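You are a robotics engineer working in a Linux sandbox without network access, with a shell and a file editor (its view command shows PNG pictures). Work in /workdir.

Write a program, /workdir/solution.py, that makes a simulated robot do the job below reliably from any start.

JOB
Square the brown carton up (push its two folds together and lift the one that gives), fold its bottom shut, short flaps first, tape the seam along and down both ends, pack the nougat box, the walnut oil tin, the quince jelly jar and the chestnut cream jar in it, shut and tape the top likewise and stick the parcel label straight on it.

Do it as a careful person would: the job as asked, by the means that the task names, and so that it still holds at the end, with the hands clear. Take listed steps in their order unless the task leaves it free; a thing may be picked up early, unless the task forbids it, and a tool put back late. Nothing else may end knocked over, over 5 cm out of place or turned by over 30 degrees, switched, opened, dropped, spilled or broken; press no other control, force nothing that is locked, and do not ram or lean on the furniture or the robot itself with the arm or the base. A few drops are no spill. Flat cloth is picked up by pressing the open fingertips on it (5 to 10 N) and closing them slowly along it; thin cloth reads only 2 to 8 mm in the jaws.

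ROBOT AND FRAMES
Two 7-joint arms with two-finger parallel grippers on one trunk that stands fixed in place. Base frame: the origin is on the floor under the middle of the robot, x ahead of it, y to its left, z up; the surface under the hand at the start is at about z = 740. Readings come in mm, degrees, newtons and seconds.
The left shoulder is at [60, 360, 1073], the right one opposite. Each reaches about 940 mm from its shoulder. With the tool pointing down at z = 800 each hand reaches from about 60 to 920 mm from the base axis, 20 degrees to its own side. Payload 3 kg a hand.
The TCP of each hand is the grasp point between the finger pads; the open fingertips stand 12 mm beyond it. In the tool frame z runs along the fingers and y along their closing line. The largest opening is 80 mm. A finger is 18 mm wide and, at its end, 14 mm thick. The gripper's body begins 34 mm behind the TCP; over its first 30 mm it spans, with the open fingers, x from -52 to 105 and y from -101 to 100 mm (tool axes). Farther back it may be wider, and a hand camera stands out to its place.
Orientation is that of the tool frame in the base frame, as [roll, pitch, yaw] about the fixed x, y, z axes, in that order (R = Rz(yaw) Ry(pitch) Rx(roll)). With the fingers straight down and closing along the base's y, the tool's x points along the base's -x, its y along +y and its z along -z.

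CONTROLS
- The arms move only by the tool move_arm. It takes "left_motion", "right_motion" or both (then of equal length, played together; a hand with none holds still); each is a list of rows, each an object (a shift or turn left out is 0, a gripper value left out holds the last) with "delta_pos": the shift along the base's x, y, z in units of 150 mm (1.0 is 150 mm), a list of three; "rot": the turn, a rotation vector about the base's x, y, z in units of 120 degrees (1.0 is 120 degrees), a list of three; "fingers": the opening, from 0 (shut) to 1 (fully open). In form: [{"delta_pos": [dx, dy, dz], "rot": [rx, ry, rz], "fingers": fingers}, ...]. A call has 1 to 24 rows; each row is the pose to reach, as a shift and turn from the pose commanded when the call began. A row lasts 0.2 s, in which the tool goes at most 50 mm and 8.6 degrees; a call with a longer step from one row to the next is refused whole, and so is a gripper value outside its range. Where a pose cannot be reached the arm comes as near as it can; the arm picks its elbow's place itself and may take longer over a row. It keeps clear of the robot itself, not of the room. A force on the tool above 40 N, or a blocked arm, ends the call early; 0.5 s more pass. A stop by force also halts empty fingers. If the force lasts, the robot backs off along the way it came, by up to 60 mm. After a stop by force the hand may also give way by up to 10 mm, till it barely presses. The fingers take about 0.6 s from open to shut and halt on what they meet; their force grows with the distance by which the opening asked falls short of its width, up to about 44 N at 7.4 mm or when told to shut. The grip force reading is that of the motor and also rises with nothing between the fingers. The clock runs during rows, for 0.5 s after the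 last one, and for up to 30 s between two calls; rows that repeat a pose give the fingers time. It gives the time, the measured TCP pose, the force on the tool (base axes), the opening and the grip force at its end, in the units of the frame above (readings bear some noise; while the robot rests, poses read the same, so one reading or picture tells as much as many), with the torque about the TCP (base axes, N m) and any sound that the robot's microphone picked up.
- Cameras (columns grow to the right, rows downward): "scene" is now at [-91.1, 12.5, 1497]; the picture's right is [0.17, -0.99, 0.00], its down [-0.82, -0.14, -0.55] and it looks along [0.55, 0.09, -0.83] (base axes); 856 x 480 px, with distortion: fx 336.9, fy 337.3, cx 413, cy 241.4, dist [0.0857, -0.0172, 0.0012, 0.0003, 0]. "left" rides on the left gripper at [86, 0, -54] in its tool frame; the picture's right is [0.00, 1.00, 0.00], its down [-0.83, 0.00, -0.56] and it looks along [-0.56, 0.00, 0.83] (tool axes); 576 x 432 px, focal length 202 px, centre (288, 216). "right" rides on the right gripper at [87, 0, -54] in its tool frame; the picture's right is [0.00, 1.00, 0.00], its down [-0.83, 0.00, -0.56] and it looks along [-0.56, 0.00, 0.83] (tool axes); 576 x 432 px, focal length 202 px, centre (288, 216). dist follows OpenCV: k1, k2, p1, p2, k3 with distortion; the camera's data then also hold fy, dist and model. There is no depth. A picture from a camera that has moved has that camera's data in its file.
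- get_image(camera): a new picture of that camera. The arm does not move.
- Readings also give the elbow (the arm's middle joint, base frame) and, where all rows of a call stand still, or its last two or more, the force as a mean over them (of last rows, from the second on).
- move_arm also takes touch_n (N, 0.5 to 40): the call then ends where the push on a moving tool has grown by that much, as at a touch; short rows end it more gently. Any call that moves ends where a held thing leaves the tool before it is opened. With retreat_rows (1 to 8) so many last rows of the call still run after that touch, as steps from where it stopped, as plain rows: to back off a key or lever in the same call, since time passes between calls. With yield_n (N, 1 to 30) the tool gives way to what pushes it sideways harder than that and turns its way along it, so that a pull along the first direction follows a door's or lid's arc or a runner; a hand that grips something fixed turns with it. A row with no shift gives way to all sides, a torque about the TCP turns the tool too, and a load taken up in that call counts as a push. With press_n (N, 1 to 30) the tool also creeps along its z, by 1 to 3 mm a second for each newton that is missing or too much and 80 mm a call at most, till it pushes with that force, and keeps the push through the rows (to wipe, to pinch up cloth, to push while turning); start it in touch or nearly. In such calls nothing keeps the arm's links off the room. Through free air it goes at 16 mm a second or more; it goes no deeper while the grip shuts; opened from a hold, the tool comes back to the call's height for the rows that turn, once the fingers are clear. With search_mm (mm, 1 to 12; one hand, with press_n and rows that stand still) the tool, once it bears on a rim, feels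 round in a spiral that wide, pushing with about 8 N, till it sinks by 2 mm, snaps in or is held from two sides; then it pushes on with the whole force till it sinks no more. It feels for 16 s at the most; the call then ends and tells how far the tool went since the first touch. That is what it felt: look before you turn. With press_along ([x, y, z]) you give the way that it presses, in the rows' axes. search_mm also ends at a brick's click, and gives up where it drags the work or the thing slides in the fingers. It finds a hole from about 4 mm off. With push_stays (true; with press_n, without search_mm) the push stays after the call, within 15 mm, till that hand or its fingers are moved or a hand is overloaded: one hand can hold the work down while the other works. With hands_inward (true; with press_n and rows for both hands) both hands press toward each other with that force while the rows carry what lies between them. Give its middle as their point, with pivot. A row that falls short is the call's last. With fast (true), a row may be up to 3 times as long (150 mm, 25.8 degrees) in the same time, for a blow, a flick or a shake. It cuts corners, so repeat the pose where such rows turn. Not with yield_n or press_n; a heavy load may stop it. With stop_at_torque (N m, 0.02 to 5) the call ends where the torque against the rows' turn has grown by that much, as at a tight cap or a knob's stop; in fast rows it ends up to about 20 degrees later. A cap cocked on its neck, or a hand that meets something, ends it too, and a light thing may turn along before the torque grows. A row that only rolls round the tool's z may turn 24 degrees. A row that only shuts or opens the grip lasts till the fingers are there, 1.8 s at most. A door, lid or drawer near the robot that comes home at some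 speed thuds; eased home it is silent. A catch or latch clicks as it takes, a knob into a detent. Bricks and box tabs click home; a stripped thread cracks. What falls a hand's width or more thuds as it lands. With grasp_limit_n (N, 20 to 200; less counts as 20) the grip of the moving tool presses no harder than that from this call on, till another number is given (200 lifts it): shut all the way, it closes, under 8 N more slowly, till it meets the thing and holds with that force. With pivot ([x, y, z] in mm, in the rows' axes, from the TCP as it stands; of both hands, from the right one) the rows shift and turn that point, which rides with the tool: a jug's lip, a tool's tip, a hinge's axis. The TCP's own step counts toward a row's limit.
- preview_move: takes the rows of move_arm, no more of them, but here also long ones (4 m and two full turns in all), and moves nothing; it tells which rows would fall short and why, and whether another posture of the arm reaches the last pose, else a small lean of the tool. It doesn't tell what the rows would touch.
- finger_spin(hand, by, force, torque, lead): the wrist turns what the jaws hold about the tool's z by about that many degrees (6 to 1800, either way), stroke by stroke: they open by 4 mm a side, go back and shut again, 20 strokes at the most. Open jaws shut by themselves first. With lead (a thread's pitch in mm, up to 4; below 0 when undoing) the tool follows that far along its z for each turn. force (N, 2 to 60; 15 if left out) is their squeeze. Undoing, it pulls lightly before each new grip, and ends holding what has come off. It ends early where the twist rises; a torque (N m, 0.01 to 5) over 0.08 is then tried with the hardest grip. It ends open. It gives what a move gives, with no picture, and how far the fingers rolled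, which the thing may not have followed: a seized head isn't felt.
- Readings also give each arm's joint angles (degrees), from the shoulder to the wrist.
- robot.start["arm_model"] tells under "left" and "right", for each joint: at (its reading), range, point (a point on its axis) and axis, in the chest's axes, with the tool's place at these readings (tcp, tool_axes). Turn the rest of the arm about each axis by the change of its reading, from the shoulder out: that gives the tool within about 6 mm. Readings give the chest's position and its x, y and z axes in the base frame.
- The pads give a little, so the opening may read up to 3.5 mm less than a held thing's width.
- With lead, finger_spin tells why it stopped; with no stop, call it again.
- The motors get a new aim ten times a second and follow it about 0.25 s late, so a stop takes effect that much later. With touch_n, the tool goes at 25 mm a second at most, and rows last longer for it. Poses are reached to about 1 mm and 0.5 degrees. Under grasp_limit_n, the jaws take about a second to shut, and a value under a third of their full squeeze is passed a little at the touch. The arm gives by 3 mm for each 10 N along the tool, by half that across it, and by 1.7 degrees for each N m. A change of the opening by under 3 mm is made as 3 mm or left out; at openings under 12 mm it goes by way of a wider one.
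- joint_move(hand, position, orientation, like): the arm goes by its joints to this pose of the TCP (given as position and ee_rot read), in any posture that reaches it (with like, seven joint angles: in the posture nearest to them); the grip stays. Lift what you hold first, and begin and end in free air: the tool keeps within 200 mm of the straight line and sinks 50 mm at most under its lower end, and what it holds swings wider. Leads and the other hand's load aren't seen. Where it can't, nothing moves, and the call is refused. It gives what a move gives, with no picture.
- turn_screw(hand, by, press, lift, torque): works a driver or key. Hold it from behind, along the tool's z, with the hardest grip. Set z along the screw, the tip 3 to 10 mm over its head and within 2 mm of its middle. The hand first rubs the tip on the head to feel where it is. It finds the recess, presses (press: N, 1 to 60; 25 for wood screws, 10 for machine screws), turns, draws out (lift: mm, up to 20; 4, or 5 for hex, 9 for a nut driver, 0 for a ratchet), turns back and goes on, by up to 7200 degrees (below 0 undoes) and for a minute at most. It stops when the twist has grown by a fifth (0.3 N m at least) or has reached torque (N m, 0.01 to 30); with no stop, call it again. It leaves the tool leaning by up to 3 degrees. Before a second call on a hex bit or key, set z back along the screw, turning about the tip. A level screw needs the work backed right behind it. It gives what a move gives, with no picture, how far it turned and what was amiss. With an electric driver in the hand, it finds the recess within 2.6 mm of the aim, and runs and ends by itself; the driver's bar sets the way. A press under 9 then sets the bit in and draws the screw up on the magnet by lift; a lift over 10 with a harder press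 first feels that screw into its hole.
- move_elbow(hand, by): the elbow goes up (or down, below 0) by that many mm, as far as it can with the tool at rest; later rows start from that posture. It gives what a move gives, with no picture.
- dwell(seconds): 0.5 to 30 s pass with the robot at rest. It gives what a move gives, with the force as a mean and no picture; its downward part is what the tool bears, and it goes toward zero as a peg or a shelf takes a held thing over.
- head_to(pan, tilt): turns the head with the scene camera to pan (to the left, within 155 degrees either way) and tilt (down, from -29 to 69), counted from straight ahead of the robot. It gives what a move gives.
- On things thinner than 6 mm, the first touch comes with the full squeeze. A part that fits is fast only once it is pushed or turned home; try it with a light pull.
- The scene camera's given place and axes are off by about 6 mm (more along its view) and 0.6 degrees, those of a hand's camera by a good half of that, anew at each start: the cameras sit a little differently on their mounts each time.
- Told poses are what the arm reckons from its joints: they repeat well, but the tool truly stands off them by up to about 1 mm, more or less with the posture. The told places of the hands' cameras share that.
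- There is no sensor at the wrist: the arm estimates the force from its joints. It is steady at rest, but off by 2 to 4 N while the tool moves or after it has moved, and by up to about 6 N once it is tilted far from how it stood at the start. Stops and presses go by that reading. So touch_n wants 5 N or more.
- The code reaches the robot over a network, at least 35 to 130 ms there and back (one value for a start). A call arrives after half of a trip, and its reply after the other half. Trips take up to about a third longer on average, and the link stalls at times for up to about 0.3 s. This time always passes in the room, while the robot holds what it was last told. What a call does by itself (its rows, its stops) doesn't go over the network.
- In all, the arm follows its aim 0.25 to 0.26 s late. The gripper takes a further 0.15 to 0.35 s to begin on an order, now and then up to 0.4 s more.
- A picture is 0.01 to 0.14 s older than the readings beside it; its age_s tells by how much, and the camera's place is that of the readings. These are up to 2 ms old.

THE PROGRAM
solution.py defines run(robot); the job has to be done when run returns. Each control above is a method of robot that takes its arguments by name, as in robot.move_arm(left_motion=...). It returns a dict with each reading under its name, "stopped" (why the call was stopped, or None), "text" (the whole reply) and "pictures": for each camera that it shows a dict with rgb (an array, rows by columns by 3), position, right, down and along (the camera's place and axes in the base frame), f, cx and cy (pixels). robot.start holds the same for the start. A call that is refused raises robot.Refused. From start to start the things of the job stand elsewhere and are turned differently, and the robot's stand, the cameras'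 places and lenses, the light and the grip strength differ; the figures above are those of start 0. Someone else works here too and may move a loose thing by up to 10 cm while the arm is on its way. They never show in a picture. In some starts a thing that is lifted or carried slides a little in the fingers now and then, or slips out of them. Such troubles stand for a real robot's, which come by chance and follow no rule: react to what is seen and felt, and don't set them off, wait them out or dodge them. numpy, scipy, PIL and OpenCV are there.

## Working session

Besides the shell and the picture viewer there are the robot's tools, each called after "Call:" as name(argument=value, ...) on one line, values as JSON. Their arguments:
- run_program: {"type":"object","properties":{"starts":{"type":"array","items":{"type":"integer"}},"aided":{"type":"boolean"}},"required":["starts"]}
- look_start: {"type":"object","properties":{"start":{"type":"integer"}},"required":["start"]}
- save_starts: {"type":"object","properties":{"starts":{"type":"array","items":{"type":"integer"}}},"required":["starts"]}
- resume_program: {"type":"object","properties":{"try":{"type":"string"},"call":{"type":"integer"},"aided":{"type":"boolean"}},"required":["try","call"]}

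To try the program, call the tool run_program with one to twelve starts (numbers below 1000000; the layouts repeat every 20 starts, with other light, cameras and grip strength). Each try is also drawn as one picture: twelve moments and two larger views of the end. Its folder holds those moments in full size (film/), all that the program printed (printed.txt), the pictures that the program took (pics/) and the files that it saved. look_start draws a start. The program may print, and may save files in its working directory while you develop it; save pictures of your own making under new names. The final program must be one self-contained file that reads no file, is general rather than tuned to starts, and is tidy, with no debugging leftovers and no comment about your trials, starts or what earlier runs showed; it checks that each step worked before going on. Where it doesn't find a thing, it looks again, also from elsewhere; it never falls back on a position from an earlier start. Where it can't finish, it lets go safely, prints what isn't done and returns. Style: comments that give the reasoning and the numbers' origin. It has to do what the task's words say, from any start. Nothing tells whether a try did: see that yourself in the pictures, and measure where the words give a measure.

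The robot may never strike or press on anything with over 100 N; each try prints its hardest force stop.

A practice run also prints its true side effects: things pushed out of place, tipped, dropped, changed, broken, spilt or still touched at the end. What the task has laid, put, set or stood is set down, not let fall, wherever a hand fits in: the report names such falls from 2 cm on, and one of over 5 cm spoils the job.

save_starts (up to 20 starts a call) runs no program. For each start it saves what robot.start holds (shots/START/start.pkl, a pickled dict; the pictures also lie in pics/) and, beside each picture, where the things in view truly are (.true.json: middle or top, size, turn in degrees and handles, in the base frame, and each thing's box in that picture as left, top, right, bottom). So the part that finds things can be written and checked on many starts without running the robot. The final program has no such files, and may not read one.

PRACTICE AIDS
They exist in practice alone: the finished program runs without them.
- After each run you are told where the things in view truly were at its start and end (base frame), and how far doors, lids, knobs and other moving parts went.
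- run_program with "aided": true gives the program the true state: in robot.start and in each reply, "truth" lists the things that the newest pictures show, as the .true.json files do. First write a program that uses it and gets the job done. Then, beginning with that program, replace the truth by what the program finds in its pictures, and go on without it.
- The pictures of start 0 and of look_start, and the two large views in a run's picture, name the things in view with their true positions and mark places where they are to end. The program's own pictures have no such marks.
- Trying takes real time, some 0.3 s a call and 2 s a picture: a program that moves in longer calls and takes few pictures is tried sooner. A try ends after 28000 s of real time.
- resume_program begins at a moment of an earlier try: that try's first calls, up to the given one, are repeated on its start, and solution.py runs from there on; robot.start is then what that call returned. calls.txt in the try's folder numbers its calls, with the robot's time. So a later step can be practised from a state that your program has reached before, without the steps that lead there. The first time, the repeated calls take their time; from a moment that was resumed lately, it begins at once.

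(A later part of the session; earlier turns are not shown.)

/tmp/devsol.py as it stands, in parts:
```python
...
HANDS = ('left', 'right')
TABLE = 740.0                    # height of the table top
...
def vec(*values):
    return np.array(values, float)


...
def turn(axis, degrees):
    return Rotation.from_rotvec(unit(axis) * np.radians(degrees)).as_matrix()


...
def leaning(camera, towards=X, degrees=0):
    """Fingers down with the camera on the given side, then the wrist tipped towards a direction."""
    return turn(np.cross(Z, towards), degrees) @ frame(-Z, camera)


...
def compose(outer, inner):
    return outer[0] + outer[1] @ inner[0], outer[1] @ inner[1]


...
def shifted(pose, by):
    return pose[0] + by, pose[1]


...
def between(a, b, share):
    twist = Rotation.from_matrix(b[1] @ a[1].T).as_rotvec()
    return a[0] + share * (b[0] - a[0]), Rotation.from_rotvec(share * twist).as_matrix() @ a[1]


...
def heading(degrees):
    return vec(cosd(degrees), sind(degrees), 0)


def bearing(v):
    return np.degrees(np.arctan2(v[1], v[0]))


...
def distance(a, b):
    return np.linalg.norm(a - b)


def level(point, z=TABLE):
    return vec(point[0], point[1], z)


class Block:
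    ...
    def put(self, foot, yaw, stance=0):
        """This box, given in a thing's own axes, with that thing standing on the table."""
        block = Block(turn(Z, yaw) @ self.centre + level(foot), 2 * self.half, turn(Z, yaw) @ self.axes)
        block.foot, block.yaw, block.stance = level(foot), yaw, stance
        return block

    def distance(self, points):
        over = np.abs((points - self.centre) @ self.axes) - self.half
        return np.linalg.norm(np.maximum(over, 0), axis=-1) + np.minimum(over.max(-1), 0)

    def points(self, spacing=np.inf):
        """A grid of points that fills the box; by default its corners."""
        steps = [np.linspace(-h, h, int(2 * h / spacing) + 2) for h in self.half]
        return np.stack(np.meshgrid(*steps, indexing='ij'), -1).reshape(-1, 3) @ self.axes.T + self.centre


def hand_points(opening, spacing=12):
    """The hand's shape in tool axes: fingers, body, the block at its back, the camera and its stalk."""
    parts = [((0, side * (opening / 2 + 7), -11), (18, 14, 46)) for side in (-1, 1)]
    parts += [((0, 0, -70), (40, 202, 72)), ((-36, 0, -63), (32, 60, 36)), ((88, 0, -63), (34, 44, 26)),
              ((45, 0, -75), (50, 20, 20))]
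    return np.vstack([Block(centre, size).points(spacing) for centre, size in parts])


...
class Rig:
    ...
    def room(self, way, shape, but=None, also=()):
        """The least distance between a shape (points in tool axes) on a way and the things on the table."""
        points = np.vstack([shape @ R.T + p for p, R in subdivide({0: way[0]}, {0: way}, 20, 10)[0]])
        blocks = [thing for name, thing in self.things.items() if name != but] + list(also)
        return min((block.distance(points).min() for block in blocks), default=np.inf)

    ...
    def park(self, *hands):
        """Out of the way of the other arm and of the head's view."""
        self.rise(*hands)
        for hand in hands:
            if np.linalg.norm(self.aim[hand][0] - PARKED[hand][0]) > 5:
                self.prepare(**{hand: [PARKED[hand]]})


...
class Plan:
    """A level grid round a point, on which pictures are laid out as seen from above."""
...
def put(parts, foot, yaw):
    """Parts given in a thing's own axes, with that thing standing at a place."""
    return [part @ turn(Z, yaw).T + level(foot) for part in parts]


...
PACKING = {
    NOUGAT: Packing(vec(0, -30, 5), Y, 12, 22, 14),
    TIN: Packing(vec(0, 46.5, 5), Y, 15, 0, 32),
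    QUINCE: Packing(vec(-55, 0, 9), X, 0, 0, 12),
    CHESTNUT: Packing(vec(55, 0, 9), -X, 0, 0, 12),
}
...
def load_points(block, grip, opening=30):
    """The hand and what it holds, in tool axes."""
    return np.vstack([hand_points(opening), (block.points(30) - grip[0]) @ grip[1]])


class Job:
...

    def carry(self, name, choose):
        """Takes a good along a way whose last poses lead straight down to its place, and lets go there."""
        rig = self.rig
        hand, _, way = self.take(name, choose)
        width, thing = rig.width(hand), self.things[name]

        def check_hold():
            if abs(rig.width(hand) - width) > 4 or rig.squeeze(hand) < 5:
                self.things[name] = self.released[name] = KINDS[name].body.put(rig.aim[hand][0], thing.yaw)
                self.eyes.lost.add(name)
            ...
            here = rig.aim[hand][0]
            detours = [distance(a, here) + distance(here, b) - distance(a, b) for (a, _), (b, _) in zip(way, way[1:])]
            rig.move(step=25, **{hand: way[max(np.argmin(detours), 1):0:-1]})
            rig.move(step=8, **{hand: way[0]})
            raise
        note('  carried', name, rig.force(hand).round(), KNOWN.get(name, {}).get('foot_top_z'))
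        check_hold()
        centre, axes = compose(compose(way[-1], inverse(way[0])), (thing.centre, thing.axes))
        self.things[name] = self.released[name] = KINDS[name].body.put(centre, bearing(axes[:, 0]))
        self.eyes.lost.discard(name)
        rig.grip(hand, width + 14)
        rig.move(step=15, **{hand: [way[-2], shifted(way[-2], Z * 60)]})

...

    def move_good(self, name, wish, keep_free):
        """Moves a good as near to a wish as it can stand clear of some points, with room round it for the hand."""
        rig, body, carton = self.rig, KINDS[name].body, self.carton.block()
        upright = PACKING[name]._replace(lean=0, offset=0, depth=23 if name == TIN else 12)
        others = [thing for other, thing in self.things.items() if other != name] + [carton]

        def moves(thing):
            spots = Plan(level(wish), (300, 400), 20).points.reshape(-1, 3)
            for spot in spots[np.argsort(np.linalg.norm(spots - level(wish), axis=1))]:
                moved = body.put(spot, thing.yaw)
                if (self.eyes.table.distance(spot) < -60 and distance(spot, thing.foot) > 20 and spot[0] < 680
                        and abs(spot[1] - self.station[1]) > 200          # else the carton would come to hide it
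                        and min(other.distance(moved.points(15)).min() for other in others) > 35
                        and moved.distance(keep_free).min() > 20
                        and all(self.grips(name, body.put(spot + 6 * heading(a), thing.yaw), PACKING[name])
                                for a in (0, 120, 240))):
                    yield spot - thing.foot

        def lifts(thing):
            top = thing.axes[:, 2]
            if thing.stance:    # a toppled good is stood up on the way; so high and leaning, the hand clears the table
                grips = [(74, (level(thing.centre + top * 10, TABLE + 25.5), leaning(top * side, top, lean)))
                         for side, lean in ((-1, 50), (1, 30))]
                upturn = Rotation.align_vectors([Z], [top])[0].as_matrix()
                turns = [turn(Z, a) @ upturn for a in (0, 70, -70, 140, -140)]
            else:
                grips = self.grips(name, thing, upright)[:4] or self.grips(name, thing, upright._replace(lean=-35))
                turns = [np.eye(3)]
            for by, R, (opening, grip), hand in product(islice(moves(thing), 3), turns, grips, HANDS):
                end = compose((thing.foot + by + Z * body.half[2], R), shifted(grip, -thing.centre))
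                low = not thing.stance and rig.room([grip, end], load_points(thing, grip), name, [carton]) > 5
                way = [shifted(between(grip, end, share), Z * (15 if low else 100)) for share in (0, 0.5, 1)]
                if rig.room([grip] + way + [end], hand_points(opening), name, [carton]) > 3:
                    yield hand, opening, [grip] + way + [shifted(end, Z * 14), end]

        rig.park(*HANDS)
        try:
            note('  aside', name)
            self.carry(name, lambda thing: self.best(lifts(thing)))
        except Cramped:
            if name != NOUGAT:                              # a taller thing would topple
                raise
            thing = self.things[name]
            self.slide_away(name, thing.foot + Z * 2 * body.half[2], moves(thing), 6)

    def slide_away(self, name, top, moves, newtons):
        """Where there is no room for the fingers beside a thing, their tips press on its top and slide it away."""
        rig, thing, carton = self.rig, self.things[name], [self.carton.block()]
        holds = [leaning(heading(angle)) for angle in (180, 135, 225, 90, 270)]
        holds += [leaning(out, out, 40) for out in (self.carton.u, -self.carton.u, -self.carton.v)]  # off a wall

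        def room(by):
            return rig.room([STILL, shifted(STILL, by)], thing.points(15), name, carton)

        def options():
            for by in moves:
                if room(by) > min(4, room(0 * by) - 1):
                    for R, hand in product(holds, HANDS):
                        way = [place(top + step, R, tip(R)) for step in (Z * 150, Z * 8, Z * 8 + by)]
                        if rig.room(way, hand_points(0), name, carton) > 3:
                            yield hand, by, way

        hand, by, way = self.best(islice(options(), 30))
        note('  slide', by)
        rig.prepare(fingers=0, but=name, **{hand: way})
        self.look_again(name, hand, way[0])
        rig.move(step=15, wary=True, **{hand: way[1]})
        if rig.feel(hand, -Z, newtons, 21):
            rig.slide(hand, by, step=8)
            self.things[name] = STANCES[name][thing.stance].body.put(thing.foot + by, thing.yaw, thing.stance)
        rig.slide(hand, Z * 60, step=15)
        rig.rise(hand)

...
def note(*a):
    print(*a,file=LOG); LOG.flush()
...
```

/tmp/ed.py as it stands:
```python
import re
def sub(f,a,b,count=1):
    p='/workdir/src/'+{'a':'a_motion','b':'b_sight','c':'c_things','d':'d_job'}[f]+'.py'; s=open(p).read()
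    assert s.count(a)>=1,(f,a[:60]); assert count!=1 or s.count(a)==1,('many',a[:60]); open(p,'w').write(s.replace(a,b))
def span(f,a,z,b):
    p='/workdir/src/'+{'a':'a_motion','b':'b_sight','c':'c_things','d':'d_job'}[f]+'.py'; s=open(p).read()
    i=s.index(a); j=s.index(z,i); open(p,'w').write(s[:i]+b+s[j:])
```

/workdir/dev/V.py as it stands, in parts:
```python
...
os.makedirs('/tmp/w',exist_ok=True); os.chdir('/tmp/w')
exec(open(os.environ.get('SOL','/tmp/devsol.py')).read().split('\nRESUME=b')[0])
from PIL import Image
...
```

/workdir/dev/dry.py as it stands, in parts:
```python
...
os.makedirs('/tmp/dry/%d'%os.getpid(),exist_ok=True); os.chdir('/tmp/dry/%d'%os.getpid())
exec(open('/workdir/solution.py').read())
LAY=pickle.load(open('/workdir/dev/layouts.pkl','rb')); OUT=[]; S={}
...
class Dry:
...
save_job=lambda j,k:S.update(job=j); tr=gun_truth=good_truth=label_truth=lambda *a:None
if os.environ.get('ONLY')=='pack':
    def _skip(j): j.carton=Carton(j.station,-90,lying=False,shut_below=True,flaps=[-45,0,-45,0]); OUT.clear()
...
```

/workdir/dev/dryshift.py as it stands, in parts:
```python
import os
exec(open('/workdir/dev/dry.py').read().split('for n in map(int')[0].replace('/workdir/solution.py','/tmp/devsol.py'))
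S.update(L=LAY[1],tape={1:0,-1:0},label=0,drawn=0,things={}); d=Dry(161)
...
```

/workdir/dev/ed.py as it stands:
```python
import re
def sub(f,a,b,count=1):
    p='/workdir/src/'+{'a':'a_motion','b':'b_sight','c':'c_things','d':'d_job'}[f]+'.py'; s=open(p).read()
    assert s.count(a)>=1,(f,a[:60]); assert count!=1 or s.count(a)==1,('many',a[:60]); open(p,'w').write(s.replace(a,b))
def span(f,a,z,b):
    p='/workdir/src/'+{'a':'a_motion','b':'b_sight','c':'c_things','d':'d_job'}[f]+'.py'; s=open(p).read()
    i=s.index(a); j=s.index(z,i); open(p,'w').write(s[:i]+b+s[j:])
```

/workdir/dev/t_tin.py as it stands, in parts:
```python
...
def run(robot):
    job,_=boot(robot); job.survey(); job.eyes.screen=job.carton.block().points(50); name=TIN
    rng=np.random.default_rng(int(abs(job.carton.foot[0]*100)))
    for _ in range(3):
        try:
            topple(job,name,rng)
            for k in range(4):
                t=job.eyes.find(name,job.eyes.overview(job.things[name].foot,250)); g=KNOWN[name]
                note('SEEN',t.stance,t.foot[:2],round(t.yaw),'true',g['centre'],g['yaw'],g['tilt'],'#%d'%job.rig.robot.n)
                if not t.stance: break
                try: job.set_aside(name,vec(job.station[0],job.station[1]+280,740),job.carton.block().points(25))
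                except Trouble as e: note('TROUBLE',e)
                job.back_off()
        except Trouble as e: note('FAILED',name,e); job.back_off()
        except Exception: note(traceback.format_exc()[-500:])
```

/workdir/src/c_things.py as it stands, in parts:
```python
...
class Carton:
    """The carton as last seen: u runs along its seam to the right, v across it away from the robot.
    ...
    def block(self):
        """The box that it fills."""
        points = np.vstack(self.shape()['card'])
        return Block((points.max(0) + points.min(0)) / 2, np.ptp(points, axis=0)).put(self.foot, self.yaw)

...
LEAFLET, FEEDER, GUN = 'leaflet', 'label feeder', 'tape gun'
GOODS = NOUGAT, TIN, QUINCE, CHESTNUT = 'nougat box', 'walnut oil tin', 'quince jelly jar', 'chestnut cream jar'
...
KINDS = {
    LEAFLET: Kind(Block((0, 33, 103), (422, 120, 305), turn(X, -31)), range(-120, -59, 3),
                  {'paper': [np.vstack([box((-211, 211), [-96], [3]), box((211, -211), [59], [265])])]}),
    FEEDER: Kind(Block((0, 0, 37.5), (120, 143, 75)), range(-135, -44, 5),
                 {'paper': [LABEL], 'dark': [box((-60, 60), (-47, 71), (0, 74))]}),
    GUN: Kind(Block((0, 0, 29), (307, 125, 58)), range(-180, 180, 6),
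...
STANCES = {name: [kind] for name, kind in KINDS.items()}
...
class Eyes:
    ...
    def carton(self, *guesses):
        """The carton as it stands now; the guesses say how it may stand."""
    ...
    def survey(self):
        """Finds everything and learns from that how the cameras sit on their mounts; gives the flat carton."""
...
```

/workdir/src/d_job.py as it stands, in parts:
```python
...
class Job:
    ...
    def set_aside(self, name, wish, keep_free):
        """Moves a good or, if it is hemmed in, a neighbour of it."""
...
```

```bash
cd /workdir; sed -n 1019,1092p src/d_job.py; sed -n 1186,1202p src/d_job.py; cat src/e_run.py; sed -n 70,104p src/c_things.py; grep -n "def room" -A14 src/a_motion.py; grep -n "def put" -B1 -A8 src/a_motion.py; grep -n "def tumbled" -A10 src/c_things.py
dev/rs; cp solution.py /tmp/devsol.py; cp dev/clean_117.py solution.py
cat > dev/drytin.py <<'E'
import sys
src=open('/workdir/dev/dry.py').read(); src=src[:src.index("if os.environ.get('ONLY')")].replace('/workdir/solution.py','/tmp/devsol.py')
exec(src)
import builtins; P=builtins.print
def case(n,foot,yaw,name=TIN,stance=2,gone=()):
    S.update(L=LAY[n],tape={1:0,-1:0},things={}); OUT.clear(); r=Dry(n); j=Job(r); S['job']=j; j.carton=j.eyes.survey(); j.station=vec(500,-250,740)
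    j.things[GUN]=KINDS[GUN].body.put((460,-740),195); j.carton=Carton(j.station,-90,lying=False,shut_below=True,flaps=[-45,0,-45,0])
    for g in GOODS[:GOODS.index(name)+1]: del j.things[g]
    if foot is None:
        while True:
            foot=vec(rng.uniform(300,680),rng.uniform(-100,400),740); b=STANCES[name][stance].body.put(foot,yaw,stance)
            if j.eyes.table.distance(foot)<-40 and min(t.distance(b.points(15)).min() for t in [*j.things.values(),j.carton.block()])>3: break
    j.things[name]=STANCES[name][stance].body.put(foot,yaw,stance); t0=time.time(); k=0; res=''
    best=j.best
    def spy(options,*a,**kw):
        options=list(options); OUT.append('n=%d'%len(options)); return best(options,*a,**kw)
    if os.environ.get('SPY'): j.best=spy
    while j.things[name].stance and k<3:
        k+=1
        try: j.set_aside(name,j.station+Y*280,j.carton.block().points(25))
        except Trouble as e: res=str(e)[:40]; break
    P('OK ' if not j.things[name].stance else 'BAD',k,n,name[:4],stance,np.round(foot[:2]),round(yaw),res,[o[:22] for o in OUT[:9]],r.hits,'feeder',j.things[FEEDER].foot[:2].round(),round(time.time()-t0),flush=True)
rng=np.random.default_rng(int(sys.argv[1]))
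if sys.argv[1]=='0':
    for n,x,y,a in [(12,442,271,92),(1,442,288,-159),(2,597,-11,30),(6,438,139,10),(12,444,330,-59),(16,527,321,-170)]: case(n,vec(x,y,740),a)
for k in range(int(sys.argv[2])):
    name=[TIN,TIN,QUINCE,CHESTNUT][k%4]; case(int(rng.integers(20)),None,rng.uniform(-180,180),name,int(rng.integers(1,5)) if name==TIN else 1)
E
(SPY=1 timeout 200 python3 dev/drytin.py 0 0 &  SPY=1 timeout 200 python3 dev/drytin.py 1 10; wait)
```

```text
    def pack(self):
        def off(carton):
            return (home - carton.foot) @ carton.u

        home = self.carton.foot
        self.released.clear()
        for name in GOODS:                                  # the flaps are spread, so that the hand gets to the rim
            self.raise_short_flaps()
            self.set_long_flaps(-90, -35 if name == GOODS[0] else -25, outward=-95)
            self.raise_short_flaps()                        # a hand may have brushed one meanwhile
            self.achieve(f'pack the {name}', lambda c: self.packed(c, name), lambda c: self.stow(c, name), tries=9)
            with suppress(Trouble):                         # it may have been drawn or knocked aside
                self.achieve('draw the carton back', lambda c: abs(off(c)) < 45, lambda c: self.pull(c, off(c)), 2)
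        self.set_long_flaps(-32, 1, outward=-30)            # long flaps that lean in would jam the short ones

    def stowing_ways(self, name, thing):
        """Ways (hand, opening, poses) from a grip on a good to its place; it enters nearer the carton's middle.

        It travels and turns as low as things allow and rises only beside the carton, away from the table's edge.
        """
        rig, carton, packing = self.rig, self.carton, PACKING[name]
        axes, walls = turn(Z, carton.yaw), [carton.block()]
        camera = axes @ packing.camera
        for far_round, hand, (opening, grip) in product((0, 1), HANDS, self.grips(name, thing, packing, camera)[:6]):
            end = (carton.foot + axes @ packing.slot + camera * packing.offset + Z * (grip[0][2] - TABLE),
                   leaning(camera, -camera, packing.lean))
            entry = shifted(end, -axes @ unit(level(packing.slot, 0)) * 7)
            low = between(entry, end, 0.7 * (name == TIN))  # the tin has to pass the rim first, and then the box
            load = load_points(thing, grip, opening)
            least = min(12, rig.room([grip], load, name, walls) - 1)
            for height, share in product((grip[0][2] + 15, grip[0][2] + 95, 1000), (0.6, 0.45, 0.3)):
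                beside = level(between(grip, entry, share)[0], height), entry[1]
                way = swings(at_height(grip, height), beside)[far_round] + [at_height(p, 1000) for p in (beside, entry)]
                if rig.room(way[:-1], load, name, walls * int(height < 1000)) > least:
                    if rig.room(way[3:], load, name) > 10:
                        yield hand, opening, [grip] + way + [shifted(entry, Z * 110), shifted(low, Z * 20), end]
                    break

    def packed(self, carton, name):
        """True once a good has been set down in the carton, or has slipped and fallen into it.

        In there, the others may hide it; then it counts as inside if it is nowhere else on the table.
        """
        eyes, good = self.eyes, self.released.pop(name, None)
        if good:
            inside = carton.but(shut_above=True).block().distance(good.centre) < 0
            if name in eyes.lost:
                inside = eyes.shows_inside(carton, name) or inside and not eyes.seek(name, eyes.views)
            if inside:
                del self.things[name]
                good_truth(self.rig, carton, name)
        return name not in self.things

    def stow(self, carton, name):
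        """Packs a good; if it is hemmed in, toppled or too far off for that, it first gets a better place."""
        self.eyes.find(name, self.eyes.views)
        for good in set(GOODS) & set(self.things) - {name}:
            with suppress(Trouble):                         # it may be in the way, but it isn't needed yet
                self.eyes.find(good, self.eyes.views)
        self.rig.park(*HANDS)
        try:
            self.carry(name, lambda thing: self.best(self.stowing_ways(name, thing), least=4 * (self.attempt < 2)))
        except Cramped:
            side = np.sign((self.things[name].foot - carton.foot) @ carton.u)
            try:
                self.set_aside(name, carton.foot + carton.u * 280 * side, carton.block().points(25))
            except Cramped:                                 # it may have fallen so near that the hand has no room
                if carton.block().distance(self.things[name].foot) > 130:
                    raise
                self.pull(carton, -140 * side, but=name)

    # ------------------------------------------------------------------------------------------------ labelling

    def label(self):
        label_truth(rig, 'dabbed')

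    def tidy_up(self):
        """Lets go of everything, returns the gun to where it lay, and clears the hands."""
        self.back_off()
        try:
            if self.gun_home:
                self.move_gun([(self.gun_home.foot, self.gun_home.yaw)])
        except Trouble as trouble:
            print(f'Not done: put the tape gun back ({trouble}).')
        self.back_off()

    def steps(self):
        return [('find everything and make room', self.survey), ('square the carton up', self.square_up),
                ('fold the bottom', self.fold), ('tape the bottom', self.tape),
                ('turn the carton over', self.turn_over), ('pack the goods', self.pack), ('fold the top', self.fold),
                ('tape the top', self.tape), ('stick the label on', self.label)]


def run(robot):
    job = Job(robot)
    steps = job.steps()
    try:
        while steps:
            steps[0][1]()
            del steps[0]
    except Trouble as trouble:
        print(f'Stopped: {trouble}. Not done: ' + '; '.join(what for what, _ in steps) + '.')
    finally:
        job.tidy_up()

# A kind of thing: the box that it fills, the yaws that it may have, and its looks.
Kind = namedtuple('Kind', 'body yaws shape')
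LEAFLET, FEEDER, GUN = 'leaflet', 'label feeder', 'tape gun'
GOODS = NOUGAT, TIN, QUINCE, CHESTNUT = 'nougat box', 'walnut oil tin', 'quince jelly jar', 'chestnut cream jar'
LABEL_END, LABEL_HEIGHT = -71, 75                           # the label's free end on the feeder
LABEL = box((-30, 30), (LABEL_END, LABEL_END + 90), (LABEL_HEIGHT - 0.3, LABEL_HEIGHT))
HUB = drum(37, 10, 36, (53, 54))                            # the tape gun's red hub
TIN_LABEL, *TIN_FACES = box((-25, 25), (-17, 17), (0, 56))[       # each face's corners, anticlockwise from outside
    [[0, 4, 5, 1], [1, 5, 7, 3], [0, 1, 3, 2], [4, 6, 7, 5], [2, 3, 7, 6], [0, 2, 6, 4]]]
KINDS = {
    LEAFLET: Kind(Block((0, 33, 103), (422, 120, 305), turn(X, -31)), range(-120, -59, 3),
                  {'paper': [np.vstack([box((-211, 211), [-96], [3]), box((211, -211), [59], [265])])]}),
    FEEDER: Kind(Block((0, 0, 37.5), (120, 143, 75)), range(-135, -44, 5),
                 {'paper': [LABEL], 'dark': [box((-60, 60), (-47, 71), (0, 74))]}),
    GUN: Kind(Block((0, 0, 29), (307, 125, 58)), range(-180, 180, 6),
              {'red': [box((-151, -22), (-28, -7), (12, 41)), HUB]}),
    NOUGAT: Kind(Block((0, 0, 17), (85, 45, 34)), range(0, 180, 6),
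                 {'paper': [box((-42.5, 42.5), (-22.5, 22.5), (32, 34))]}),
    TIN: Kind(Block((0, 0, 33.5), (52, 36, 67)), range(0, 360, 12),
              {'green': TIN_FACES, 'brass': [drum(11, 0, 8, (57, 67))]}),
    QUINCE: Kind(Block((0, 0, 31), (48, 48, 62)), [0], {'red lid': [drum(0, 0, 22.7, (49, 62))]}),
    CHESTNUT: Kind(Block((0, 0, 31), (48, 48, 62)), [0], {'yellow': [drum(0, 0, 22, (50, 62))]}),
}


def tumbled(name, R, height, shape):
    """A thing turned by R about its middle, which is then at that height; shape gives its looks before the turn."""
    body = KINDS[name].body
    shape = {colour: [(part - body.centre) @ R.T + Z * height for part in parts] for colour, parts in shape.items()}
    return Kind(Block(Z * height, 2 * body.half, R), range(-180, 180, 6), shape)


# A thing that has slipped from the hand may come to rest in another stance than the usual one, which is the first.
# The gun may lie upturned, or stand on edge: on its tail and its roll, or on its tail and its roller.
354:    def room(self, way, shape, but=None, also=()):
355-        """The least distance between a shape (points in tool axes) on a way and the things on the table."""
356-        points = np.vstack([shape @ R.T + p for p, R in subdivide({0: way[0]}, {0: way}, 20, 10)[0]])
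357-        blocks = [thing for name, thing in self.things.items() if name != but] + list(also)
358-        return min((block.distance(points).min() for block in blocks), default=np.inf)
359-
360-    def rise(self, *hands):
361-        """Up to the travelling height: straight up at first, then away from joint limits and the other arm."""
362-        def ease(way):
363-            joints, _, trail = arm.follow(self.joints(hand), way, [None] * len(way))
364-            return min(6, joints[0], 6 + arm.ease(trail[:, -1], self.standing_by(hand, 1)[0])[1][0])
365-
366-        for hand in hands:
367-            arm, low = self.arms[hand], self.aim[hand]
368-            if low[0][2] < CLEAR - 5:
133-
134:    def put(self, foot, yaw, stance=0):
135-        """This box, given in a thing's own axes, with that thing standing on the table."""
136-        block = Block(turn(Z, yaw) @ self.centre + level(foot), 2 * self.half, turn(Z, yaw) @ self.axes)
137-        block.foot, block.yaw, block.stance = level(foot), yaw, stance
138-        return block
139-
140-    def distance(self, points):
141-        over = np.abs((points - self.centre) @ self.axes) - self.half
142-        return np.linalg.norm(np.maximum(over, 0), axis=-1) + np.minimum(over.max(-1), 0)
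96:def tumbled(name, R, height, shape):
97-    """A thing turned by R about its middle, which is then at that height; shape gives its looks before the turn."""
98-    body = KINDS[name].body
99-    shape = {colour: [(part - body.centre) @ R.T + Z * height for part in parts] for colour, parts in shape.items()}
100-    return Kind(Block(Z * height, 2 * body.half, R), range(-180, 180, 6), shape)
101-
102-
103-# A thing that has slipped from the hand may come to rest in another stance than the usual one, which is the first.
104-# The gun may lie upturned, or stand on edge: on its tail and its roll, or on its tail and its roller.
105-STANCES = {name: [kind] for name, kind in KINDS.items()}
106-# Upturned, its side plate hides all of the roll but a crescent of tape, and a part of the hub.
BAD 1 9 waln 3 [509. -86.] 162 the walnut oil tin is hemmed in ['  aside walnut oil tin', 'n=0', 'move_good:best0=0'] {} feeder [669. 110.] 1
OK  1 12 waln 2 [442. 271.] 92  ['  aside walnut oil tin', 'n=28'] {} feeder [419. 172.] 6
OK  2 17 waln 4 [425. 294.] 14  ['  aside walnut oil tin', 'n=0', 'move_good:best0=0', '  aside quince jelly j', 'n=24', '  aside walnut oil tin', 'n=30'] {} feeder [681. 210.] 9
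BAD 3 1 waln 2 [442. 288.] -159  ['  aside walnut oil tin', 'n=0', 'move_good:best0=0', '  aside quince jelly j', 'n=24', '  aside walnut oil tin', 'n=0', 'move_good:best0=0', '  aside quince jelly j'] {} feeder [472. 134.] 8
BAD 1 2 waln 2 [597. -11.] 30 the walnut oil tin is hemmed in ['  aside walnut oil tin', 'n=0', 'move_good:best0=0'] {} feeder [589. 146.] 1
OK  1 2 quin 1 [351. 102.] -17  ['  aside quince jelly j', 'n=32'] {} feeder [589. 146.] 7
OK  1 6 ches 1 [400. 275.] -107  ['  aside chestnut cream', 'n=30'] {} feeder [619. 110.] 6
BAD 3 6 waln 2 [438. 139.] 10  ['  aside walnut oil tin', 'n=0', 'move_good:best0=0', '  aside chestnut cream', 'n=24', '  aside walnut oil tin', 'n=0', 'move_good:best0=0', '  aside quince jelly j'] {} feeder [619. 110.] 8
OK  1 1 waln 2 [673. 381.] -5  ['  aside walnut oil tin', 'n=16'] {} feeder [472. 134.] 4
BAD 3 1 waln 3 [405. -20.] 15  ['  aside walnut oil tin', 'n=0', 'move_good:best0=0', '  aside chestnut cream', 'n=24', '  aside walnut oil tin', 'n=0', 'move_good:best0=0', '  aside chestnut cream'] {} feeder [472. 134.] 8
BAD 3 12 waln 2 [444. 330.] -59  ['  aside walnut oil tin', 'n=0', 'move_good:best0=0', '  aside chestnut cream', 'n=24', '  aside walnut oil tin', 'n=0', 'move_good:best0=0', '  aside chestnut cream'] {} feeder [419. 172.] 13
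BAD 1 16 waln 2 [527. 321.] -170 the walnut oil tin is hemmed in ['  aside walnut oil tin', 'n=0', 'move_good:best0=0'] {} feeder [519. 160.] 1
BAD 3 6 quin 1 [595. 207.] 6 the quince jelly jar is hemmed in ['  aside quince jelly j', 'n=0', 'move_good:best0=0', '  aside chestnut cream', 'n=24', '  aside quince jelly j', 'n=0', 'move_good:best0=0', '  aside chestnut cream'] {} feeder [619. 110.] 7
OK  1 19 ches 1 [544. 326.] 150  ['  aside chestnut cream', 'n=58'] {} feeder [762. 146.] 10
BAD 1 4 waln 3 [619. 155.] -86 the walnut oil tin is hemmed in ['  aside walnut oil tin', 'n=0', 'move_good:best0=0'] {} feeder [519. 160.] 1
OK  1 13 waln 3 [560. 294.] 91  ['  aside walnut oil tin', 'n=16'] {} feeder [623. 191.] 4
```

```bash
cd /workdir; cp -r src dev/src_119; cat > /tmp/e.py <<'E'
exec(open('/workdir/dev/ed.py').read())
sub('d','''    def carry(self, name, choose):
''','''    def lying_grips(self, name, thing, leans=((-1, 50), (1, 30))):
        """Grips across a toppled good. At these leans the hand also clears the table once the good is stood up."""
        top, carton = thing.axes[:, 2], [self.carton.block()]
        poses = [(level(thing.centre + top * 10, TABLE + 25.5), leaning(top * side, top, lean)) for side, lean in leans]
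        return [(74, pose) for pose in poses
                if self.rig.room([shifted(pose, Z * 100), pose], hand_points(74), name, carton) > 3]

    def carry(self, name, choose):
''')
sub('d','''        self.things[name] = self.released[name] = KINDS[name].body.put(centre, bearing(axes[:, 0]))
        self.eyes.lost.discard(name)
''','''        if axes[2, 2] > 0.7:
            self.things[name] = self.released[name] = KINDS[name].body.put(centre, bearing(axes[:, 0]))
            self.eyes.lost.discard(name)
        else:
            self.things[name] = STANCES[name][thing.stance].body.put(centre, bearing(axes[:, 2]), thing.stance)
''')
span('d','''    def move_good(self, name, wish, keep_free):''','''    def slide_away(''','''    def move_good(self, name, wish, keep_free):
        """Moves a good as near to a wish as it can stand clear of some points, with room round it for the hand.

        A toppled one is stood up on the way or, if the hand can't lean enough where it lies, is just laid elsewhere.
        """
        rig, carton = self.rig, self.carton.block()
        upright = PACKING[name]._replace(lean=0, offset=0, depth=23 if name == TIN else 12)
        others = [thing for other, thing in self.things.items() if other != name] + [carton]

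        def moves(thing, stance, twist=0):
            spots = Plan(level(wish), (300, 400), 20).points.reshape(-1, 3)
            for spot in spots[np.argsort(np.linalg.norm(spots - level(wish), axis=1))]:
                moved, *near = (STANCES[name][stance].body.put(spot + error, thing.yaw + twist, stance)
                                for error in (0, 6 * heading(0), 6 * heading(120), 6 * heading(240)))
                if (self.eyes.table.distance(spot) < -60 and distance(spot, thing.foot) > 20 and spot[0] < 680
                        and abs(spot[1] - self.station[1]) > 200          # else the carton would come to hide it
                        and min(other.distance(moved.points(15)).min() for other in others) > 35
                        and moved.distance(keep_free).min() > 20
                        and all(self.lying_grips(name, good) if stance else self.grips(name, good, PACKING[name])
                                for good in near)):
                    yield spot - thing.foot

        def lifts(thing, grips, stance, twists):
            upturn = np.eye(3) if stance else Rotation.align_vectors([Z], [thing.axes[:, 2]])[0].as_matrix()
            for twist in twists if grips else ():
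                for by, (opening, grip), hand in product(islice(moves(thing, stance, twist), 3), grips, HANDS):
                    middle = thing.foot + by + STANCES[name][stance].body.centre
                    end = compose((middle, turn(Z, twist) @ upturn), shifted(grip, -thing.centre))
                    low = not thing.stance and rig.room([grip, end], load_points(thing, grip), name, [carton]) > 5
                    way = [shifted(between(grip, end, share), Z * (15 if low else 100)) for share in (0, 0.5, 1)]
                    if rig.room([grip] + way + [end], hand_points(opening), name, [carton]) > 3:
                        yield hand, opening, [grip] + way + [shifted(end, Z * 14), end]

        def choose(thing):
            if not thing.stance:
                grips = self.grips(name, thing, upright)[:4] or self.grips(name, thing, upright._replace(lean=-35))
                return self.best(lifts(thing, grips, 0, [0]))
            with suppress(Cramped):
                return self.best(lifts(thing, self.lying_grips(name, thing), 0, (0, 70, -70, 140, -140)))
            grips = self.lying_grips(name, thing, [(1, 0), (-1, 0), (1, -25), (-1, 25), (1, -45)])
            return self.best(lifts(thing, grips[:2], thing.stance, (0, 60, -60, 120, -120)))

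        rig.park(*HANDS)
        try:
            note('  aside', name)
            self.carry(name, choose)
        except Cramped:
            thing = self.things[name]
            if name != NOUGAT and not (name == TIN and thing.stance):     # the others would topple or roll
                raise
            self.slide_away(name, 2 * thing.centre - thing.foot, moves(thing, thing.stance), 6)

''')
E
python3 /tmp/e.py; dev/rs; cp solution.py /tmp/devsol.py; cp dev/clean_117.py solution.py
(timeout 280 python3 dev/drytin.py 0 6 &  timeout 280 python3 dev/drytin.py 1 16; wait)
```

```text
OK  2 9 waln 3 [509. -86.] 162  ['  aside walnut oil tin', 'move_good:best0=0', 'move_good:best0=0', '  slide [31. 96.]', '  aside walnut oil tin'] {'slide_away/waln': -7} feeder [669. 110.] 4
OK  1 12 waln 2 [442. 271.] 92  ['  aside walnut oil tin'] {} feeder [419. 172.] 6
OK  2 1 waln 2 [442. 288.] -159  ['  aside walnut oil tin', 'move_good:best0=0', 'move_good:best0=0', '  slide [218. -78.]', '  aside walnut oil tin', 'move_good:best6=1', 'move_good1420:l 1'] {'slide_away/labe': 0, 'slide_away/waln': -7} feeder [472. 134.] 5
OK  2 17 waln 4 [425. 294.] 14  ['  aside walnut oil tin', 'move_good:best0=0', 'move_good:best0=0', '  slide [  75. -264.]', '  aside walnut oil tin'] {'slide_away/waln': -7} feeder [681. 210.] 12
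OK  2 2 waln 2 [597. -11.] 30  ['  aside walnut oil tin', 'move_good:best0=0', 'move_good:best0=0', '  slide [-97.   1.]', '  aside walnut oil tin'] {'slide_away/labe': 0, 'slide_away/waln': -7} feeder [589. 146.] 5
OK  3 6 waln 2 [438. 139.] 10  ['  aside walnut oil tin', 'move_good:best0=0', 'move_good:best0=0', '  slide [  42. -149.]', '  aside walnut oil tin', 'move_good:best0=0', '  aside walnut oil tin'] {'slide_away/waln': -7} feeder [619. 110.] 8
OK  1 2 quin 1 [351. 102.] -17  ['  aside quince jelly j'] {} feeder [589. 146.] 9
OK  2 12 waln 2 [444. 330.] -59  ['  aside walnut oil tin', 'move_good:best0=0', '  aside walnut oil tin'] {} feeder [419. 172.] 7
OK  1 6 ches 1 [400. 275.] -107  ['  aside chestnut cream'] {} feeder [619. 110.] 9
OK  2 16 waln 2 [527. 321.] -170  ['  aside walnut oil tin', 'move_good:best0=0', 'move_good:best0=0', '  slide [-87. -31.]', '  aside walnut oil tin'] {'slide_away/labe': 0, 'slide_away/waln': -7} feeder [519. 160.] 6
OK  1 1 waln 2 [673. 381.] -5  ['  aside walnut oil tin'] {} feeder [472. 134.] 5
OK  2 1 waln 3 [405. -20.] 15  ['  aside walnut oil tin', 'move_good:best0=0', '  aside walnut oil tin'] {} feeder [472. 134.] 7
BAD 3 6 quin 1 [595. 207.] 6 the quince jelly jar is hemmed in ['  aside quince jelly j', 'move_good:best0=0', 'move_good:best0=0', '  aside chestnut cream', '  aside quince jelly j', 'move_good:best0=0', 'move_good:best0=0', '  aside chestnut cream', '  aside quince jelly j'] {} feeder [619. 110.] 3
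OK  2 17 waln 3 [609. 356.] -83  ['  aside walnut oil tin', 'move_good:best0=0', '  aside walnut oil tin'] {} feeder [681. 210.] 12
OK  1 10 waln 3 [507. 368.] 83  ['  aside walnut oil tin'] {} feeder [561. 134.] 6
BAD 1 5 quin 1 [626. -83.] -179 the quince jelly jar is hemmed in ['  aside quince jelly j', 'move_good:best0=0', 'move_good:best0=0'] {} feeder [566.  27.] 0
OK  1 19 ches 1 [544. 326.] 150  ['  aside chestnut cream'] {} feeder [762. 146.] 13
OK  1 16 ches 1 [367. 332.] 83  ['  aside chestnut cream', 'move_good:best18=4'] {} feeder [519. 160.] 7
BAD 1 0 waln 3 [461. -86.] -72 the walnut oil tin is hemmed in ['  aside walnut oil tin', 'move_good:best0=0', 'move_good:best0=0', 'slide_away:best0=0'] {} feeder [494. 140.] 7
OK  2 4 waln 3 [619. 155.] -86  ['  aside walnut oil tin', 'move_good:best0=0', 'move_good:best0=0', '  slide [  1. 155.]', '  aside walnut oil tin', 'move_good:best12=4'] {'slide_away/waln': -7} feeder [519. 160.] 8
OK  1 0 waln 1 [446. 399.] 61  ['  aside walnut oil tin'] {} feeder [494. 140.] 5
OK  1 13 waln 3 [560. 294.] 91  ['  aside walnut oil tin'] {} feeder [623. 191.] 5
OK  1 17 quin 1 [373. -59.] 109  ['  aside quince jelly j'] {'move_good/quin': -3} feeder [681. 210.] 13
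OK  1 3 ches 1 [627. 338.] 128  ['  aside chestnut cream'] {} feeder [661. 136.] 11
BAD 3 6 waln 2 [574. 318.] -81  ['  aside walnut oil tin', 'move_good:best0=0', '  aside walnut oil tin', 'move_good:best0=0', '  aside walnut oil tin', 'move_good:best0=0'] {} feeder [619. 110.] 10
OK  1 19 waln 2 [543. 303.] -103  ['  aside walnut oil tin'] {} feeder [762. 146.] 6
OK  2 19 quin 1 [649. 313.] -126  ['  aside quince jelly j', 'move_good:best0=0', '  aside quince jelly j'] {} feeder [762. 146.] 8
OK  1 19 ches 1 [551.  23.] 139  ['  aside chestnut cream'] {} feeder [762. 146.] 12
```

```bash
cd /workdir; cat > /tmp/e.py <<'E'
exec(open('/workdir/dev/ed.py').read())
sub('d','''            for twist in twists if grips else ():
                for by, (opening, grip), hand in product(islice(moves(thing, stance, twist), 3), grips, HANDS):
''','''            stride = 8 if thing.stance else 1               # the leaning hand needs places that differ more
            for twist in twists if grips else ():
                places = islice(moves(thing, stance, twist), 0, 3 * stride, stride)
                for by, (opening, grip), hand in product(places, grips, HANDS):
''')
E
python3 /tmp/e.py; dev/rs; cp solution.py /tmp/devsol.py; cp dev/clean_117.py solution.py
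for d in runs/119*; do echo $d $(stat -c %y $d/printed.txt | cut -c12-19); grep -E "FELL" $d/printed.txt | cut -c1-100; done
(timeout 100 python3 dev/drytin.py 0 2 &  timeout 100 python3 dev/drytin.py 1 13; wait) | cut -c1-150
```

```text
runs/119_start1 23:31:38
runs/119_start10 23:35:54
runs/119_start12 23:31:12
runs/119_start16 23:31:15
runs/119_start17 23:31:37
runs/119_start19 23:31:37
runs/119_start2 23:31:34
runs/119_start3 23:32:03
runs/119_start6 23:31:16
runs/119_start8 23:31:54
OK  2 9 waln 3 [509. -86.] 162  ['  aside walnut oil tin', 'move_good:best0=0', 'move_good:best0=0', '  slide [31. 96.]', '  aside walnut oil tin'] {'
OK  1 12 waln 2 [442. 271.] 92  ['  aside walnut oil tin'] {} feeder [419. 172.] 18
OK  2 1 waln 2 [442. 288.] -159  ['  aside walnut oil tin', 'move_good:best0=0', 'move_good:best0=0', '  slide [218. -78.]', '  aside walnut oil tin',
OK  2 17 waln 4 [425. 294.] 14  ['  aside walnut oil tin', 'move_good:best0=0', 'move_good:best0=0', '  slide [  75. -264.]', '  aside walnut oil tin'
OK  2 2 waln 2 [597. -11.] 30  ['  aside walnut oil tin', 'move_good:best0=0', 'move_good:best0=0', '  slide [-97.   1.]', '  aside walnut oil tin'] {
OK  1 2 quin 1 [351. 102.] -17  ['  aside quince jelly j'] {} feeder [589. 146.] 31
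BAD 3 6 waln 2 [438. 139.] 10  ['  aside walnut oil tin', 'move_good:best0=0', 'move_good:best0=0', '  slide [  42. -149.]', '  aside walnut oil tin',
OK  1 6 ches 1 [400. 275.] -107  ['  aside chestnut cream'] {} feeder [619. 110.] 29
```

```bash
cd /workdir; cat > /tmp/e.py <<'E'
exec(open('/workdir/dev/ed.py').read())
span('d','''        def lifts(thing, grips, stance, twists):''','''        rig.park(*HANDS)
        try:
            note('  aside', name)''','''        def lifts(thing, grips, stance=0, twist=0, places=3):
            upturn = np.eye(3) if stance else Rotation.align_vectors([Z], [thing.axes[:, 2]])[0].as_matrix()
            for by in islice(moves(thing, stance, twist), places if grips else 0):
                middle = thing.foot + by + STANCES[name][stance].body.centre
                for opening, grip in grips:
                    end = compose((middle, turn(Z, twist) @ upturn), shifted(grip, -thing.centre))
                    low = not thing.stance and rig.room([grip, end], load_points(thing, grip), name, [carton]) > 5
                    way = [shifted(between(grip, end, share), Z * (15 if low else 100)) for share in (0, 0.5, 1)]
                    if rig.room([grip] + way + [end], hand_points(opening), name, [carton]) > 3:
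                        yield from ((hand, opening, [grip] + way + [shifted(end, Z * 14), end]) for hand in HANDS)

        def turning_lifts(thing, grips, stance):
            for twist in (0, 70, -70, 140, -140):
                yield from islice(lifts(thing, grips, stance, twist, places=40), 8)

        def choose(thing):
            if not thing.stance:
                grips = self.grips(name, thing, upright)[:4] or self.grips(name, thing, upright._replace(lean=-35))
                return self.best(lifts(thing, grips))
            with suppress(Cramped):
                return self.best(turning_lifts(thing, self.lying_grips(name, thing), 0))
            grips = self.lying_grips(name, thing, [(1, 0), (-1, 0), (1, -25), (-1, 25), (1, -45)])
            return self.best(turning_lifts(thing, grips[:2], thing.stance))

''')
E
python3 /tmp/e.py; dev/rs; cp solution.py /tmp/devsol.py; cp dev/clean_117.py solution.py
(timeout 130 python3 dev/drytin.py 0 6 &  timeout 130 python3 dev/drytin.py 1 13; wait) | sed 's/aside walnut oil tin/T/g; s/move_good://g' | cut -c1-190
```

```text
OK  1 12 waln 2 [442. 271.] 92  ['  T'] {} feeder [419. 172.] 11
OK  2 9 waln 3 [509. -86.] 162  ['  T', 'best0=0', 'best0=0', '  slide [31. 96.]', '  T'] {'slide_away/waln': -7} feeder [669. 110.] 15
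OK  2 17 waln 4 [425. 294.] 14  ['  T', 'best0=0', 'best0=0', '  slide [  75. -264.]', '  T'] {'slide_away/waln': -7} feeder [681. 210.] 8
OK  2 1 waln 2 [442. 288.] -159  ['  T', 'best0=0', 'best0=0', '  slide [218. -78.]', '  T', 'best26=1', 'move_good1424:l 1'] {'slide_away/labe': 0, 'slide_away/waln': -7} feeder [472. 134.]
OK  1 2 quin 1 [351. 102.] -17  ['  aside quince jelly j'] {} feeder [589. 146.] 14
OK  1 6 ches 1 [400. 275.] -107  ['  aside chestnut cream'] {} feeder [619. 110.] 12
OK  2 2 waln 2 [597. -11.] 30  ['  T', 'best0=0', 'best0=0', '  slide [-97.   1.]', '  T'] {'slide_away/labe': 0, 'slide_away/waln': -7} feeder [589. 146.] 16
OK  1 1 waln 2 [673. 381.] -5  ['  T'] {} feeder [472. 134.] 22
OK  2 6 waln 2 [438. 139.] 10  ['  T', 'best0=0', 'best0=0', '  slide [  42. -149.]', '  T'] {'slide_away/waln': -7} feeder [619. 110.] 22
OK  2 12 waln 2 [444. 330.] -59  ['  T', 'best0=0', '  T'] {} feeder [419. 172.] 12
OK  2 1 waln 3 [405. -20.] 15  ['  T', 'best0=0', '  T'] {} feeder [472. 134.] 22
BAD 3 6 quin 1 [595. 207.] 6 the quince jelly jar is hemmed in ['  aside quince jelly j', 'best0=0', 'best0=0', '  aside chestnut cream', '  aside quince jelly j', 'best0=0', 'best0=0', '  a
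OK  2 16 waln 2 [527. 321.] -170  ['  T', 'best0=0', 'best0=0', '  slide [-87. -31.]', '  T'] {'slide_away/labe': 0, 'slide_away/waln': -7} feeder [519. 160.] 18
OK  1 19 ches 1 [544. 326.] 150  ['  aside chestnut cream'] {} feeder [762. 146.] 8
OK  2 17 waln 3 [609. 356.] -83  ['  T', 'best0=0', '  T'] {} feeder [681. 210.] 8
OK  2 4 waln 3 [619. 155.] -86  ['  T', 'best0=0', 'best0=0', '  slide [  1. 155.]', '  T', 'best34=4'] {'slide_away/waln': -7} feeder [519. 160.] 17
```

```bash
cd /workdir; dev/rs; sed 's/for _ in range(3):/for _ in range(1):/' dev/t_tin.py >> solution.py
```

```text
(no output)
```

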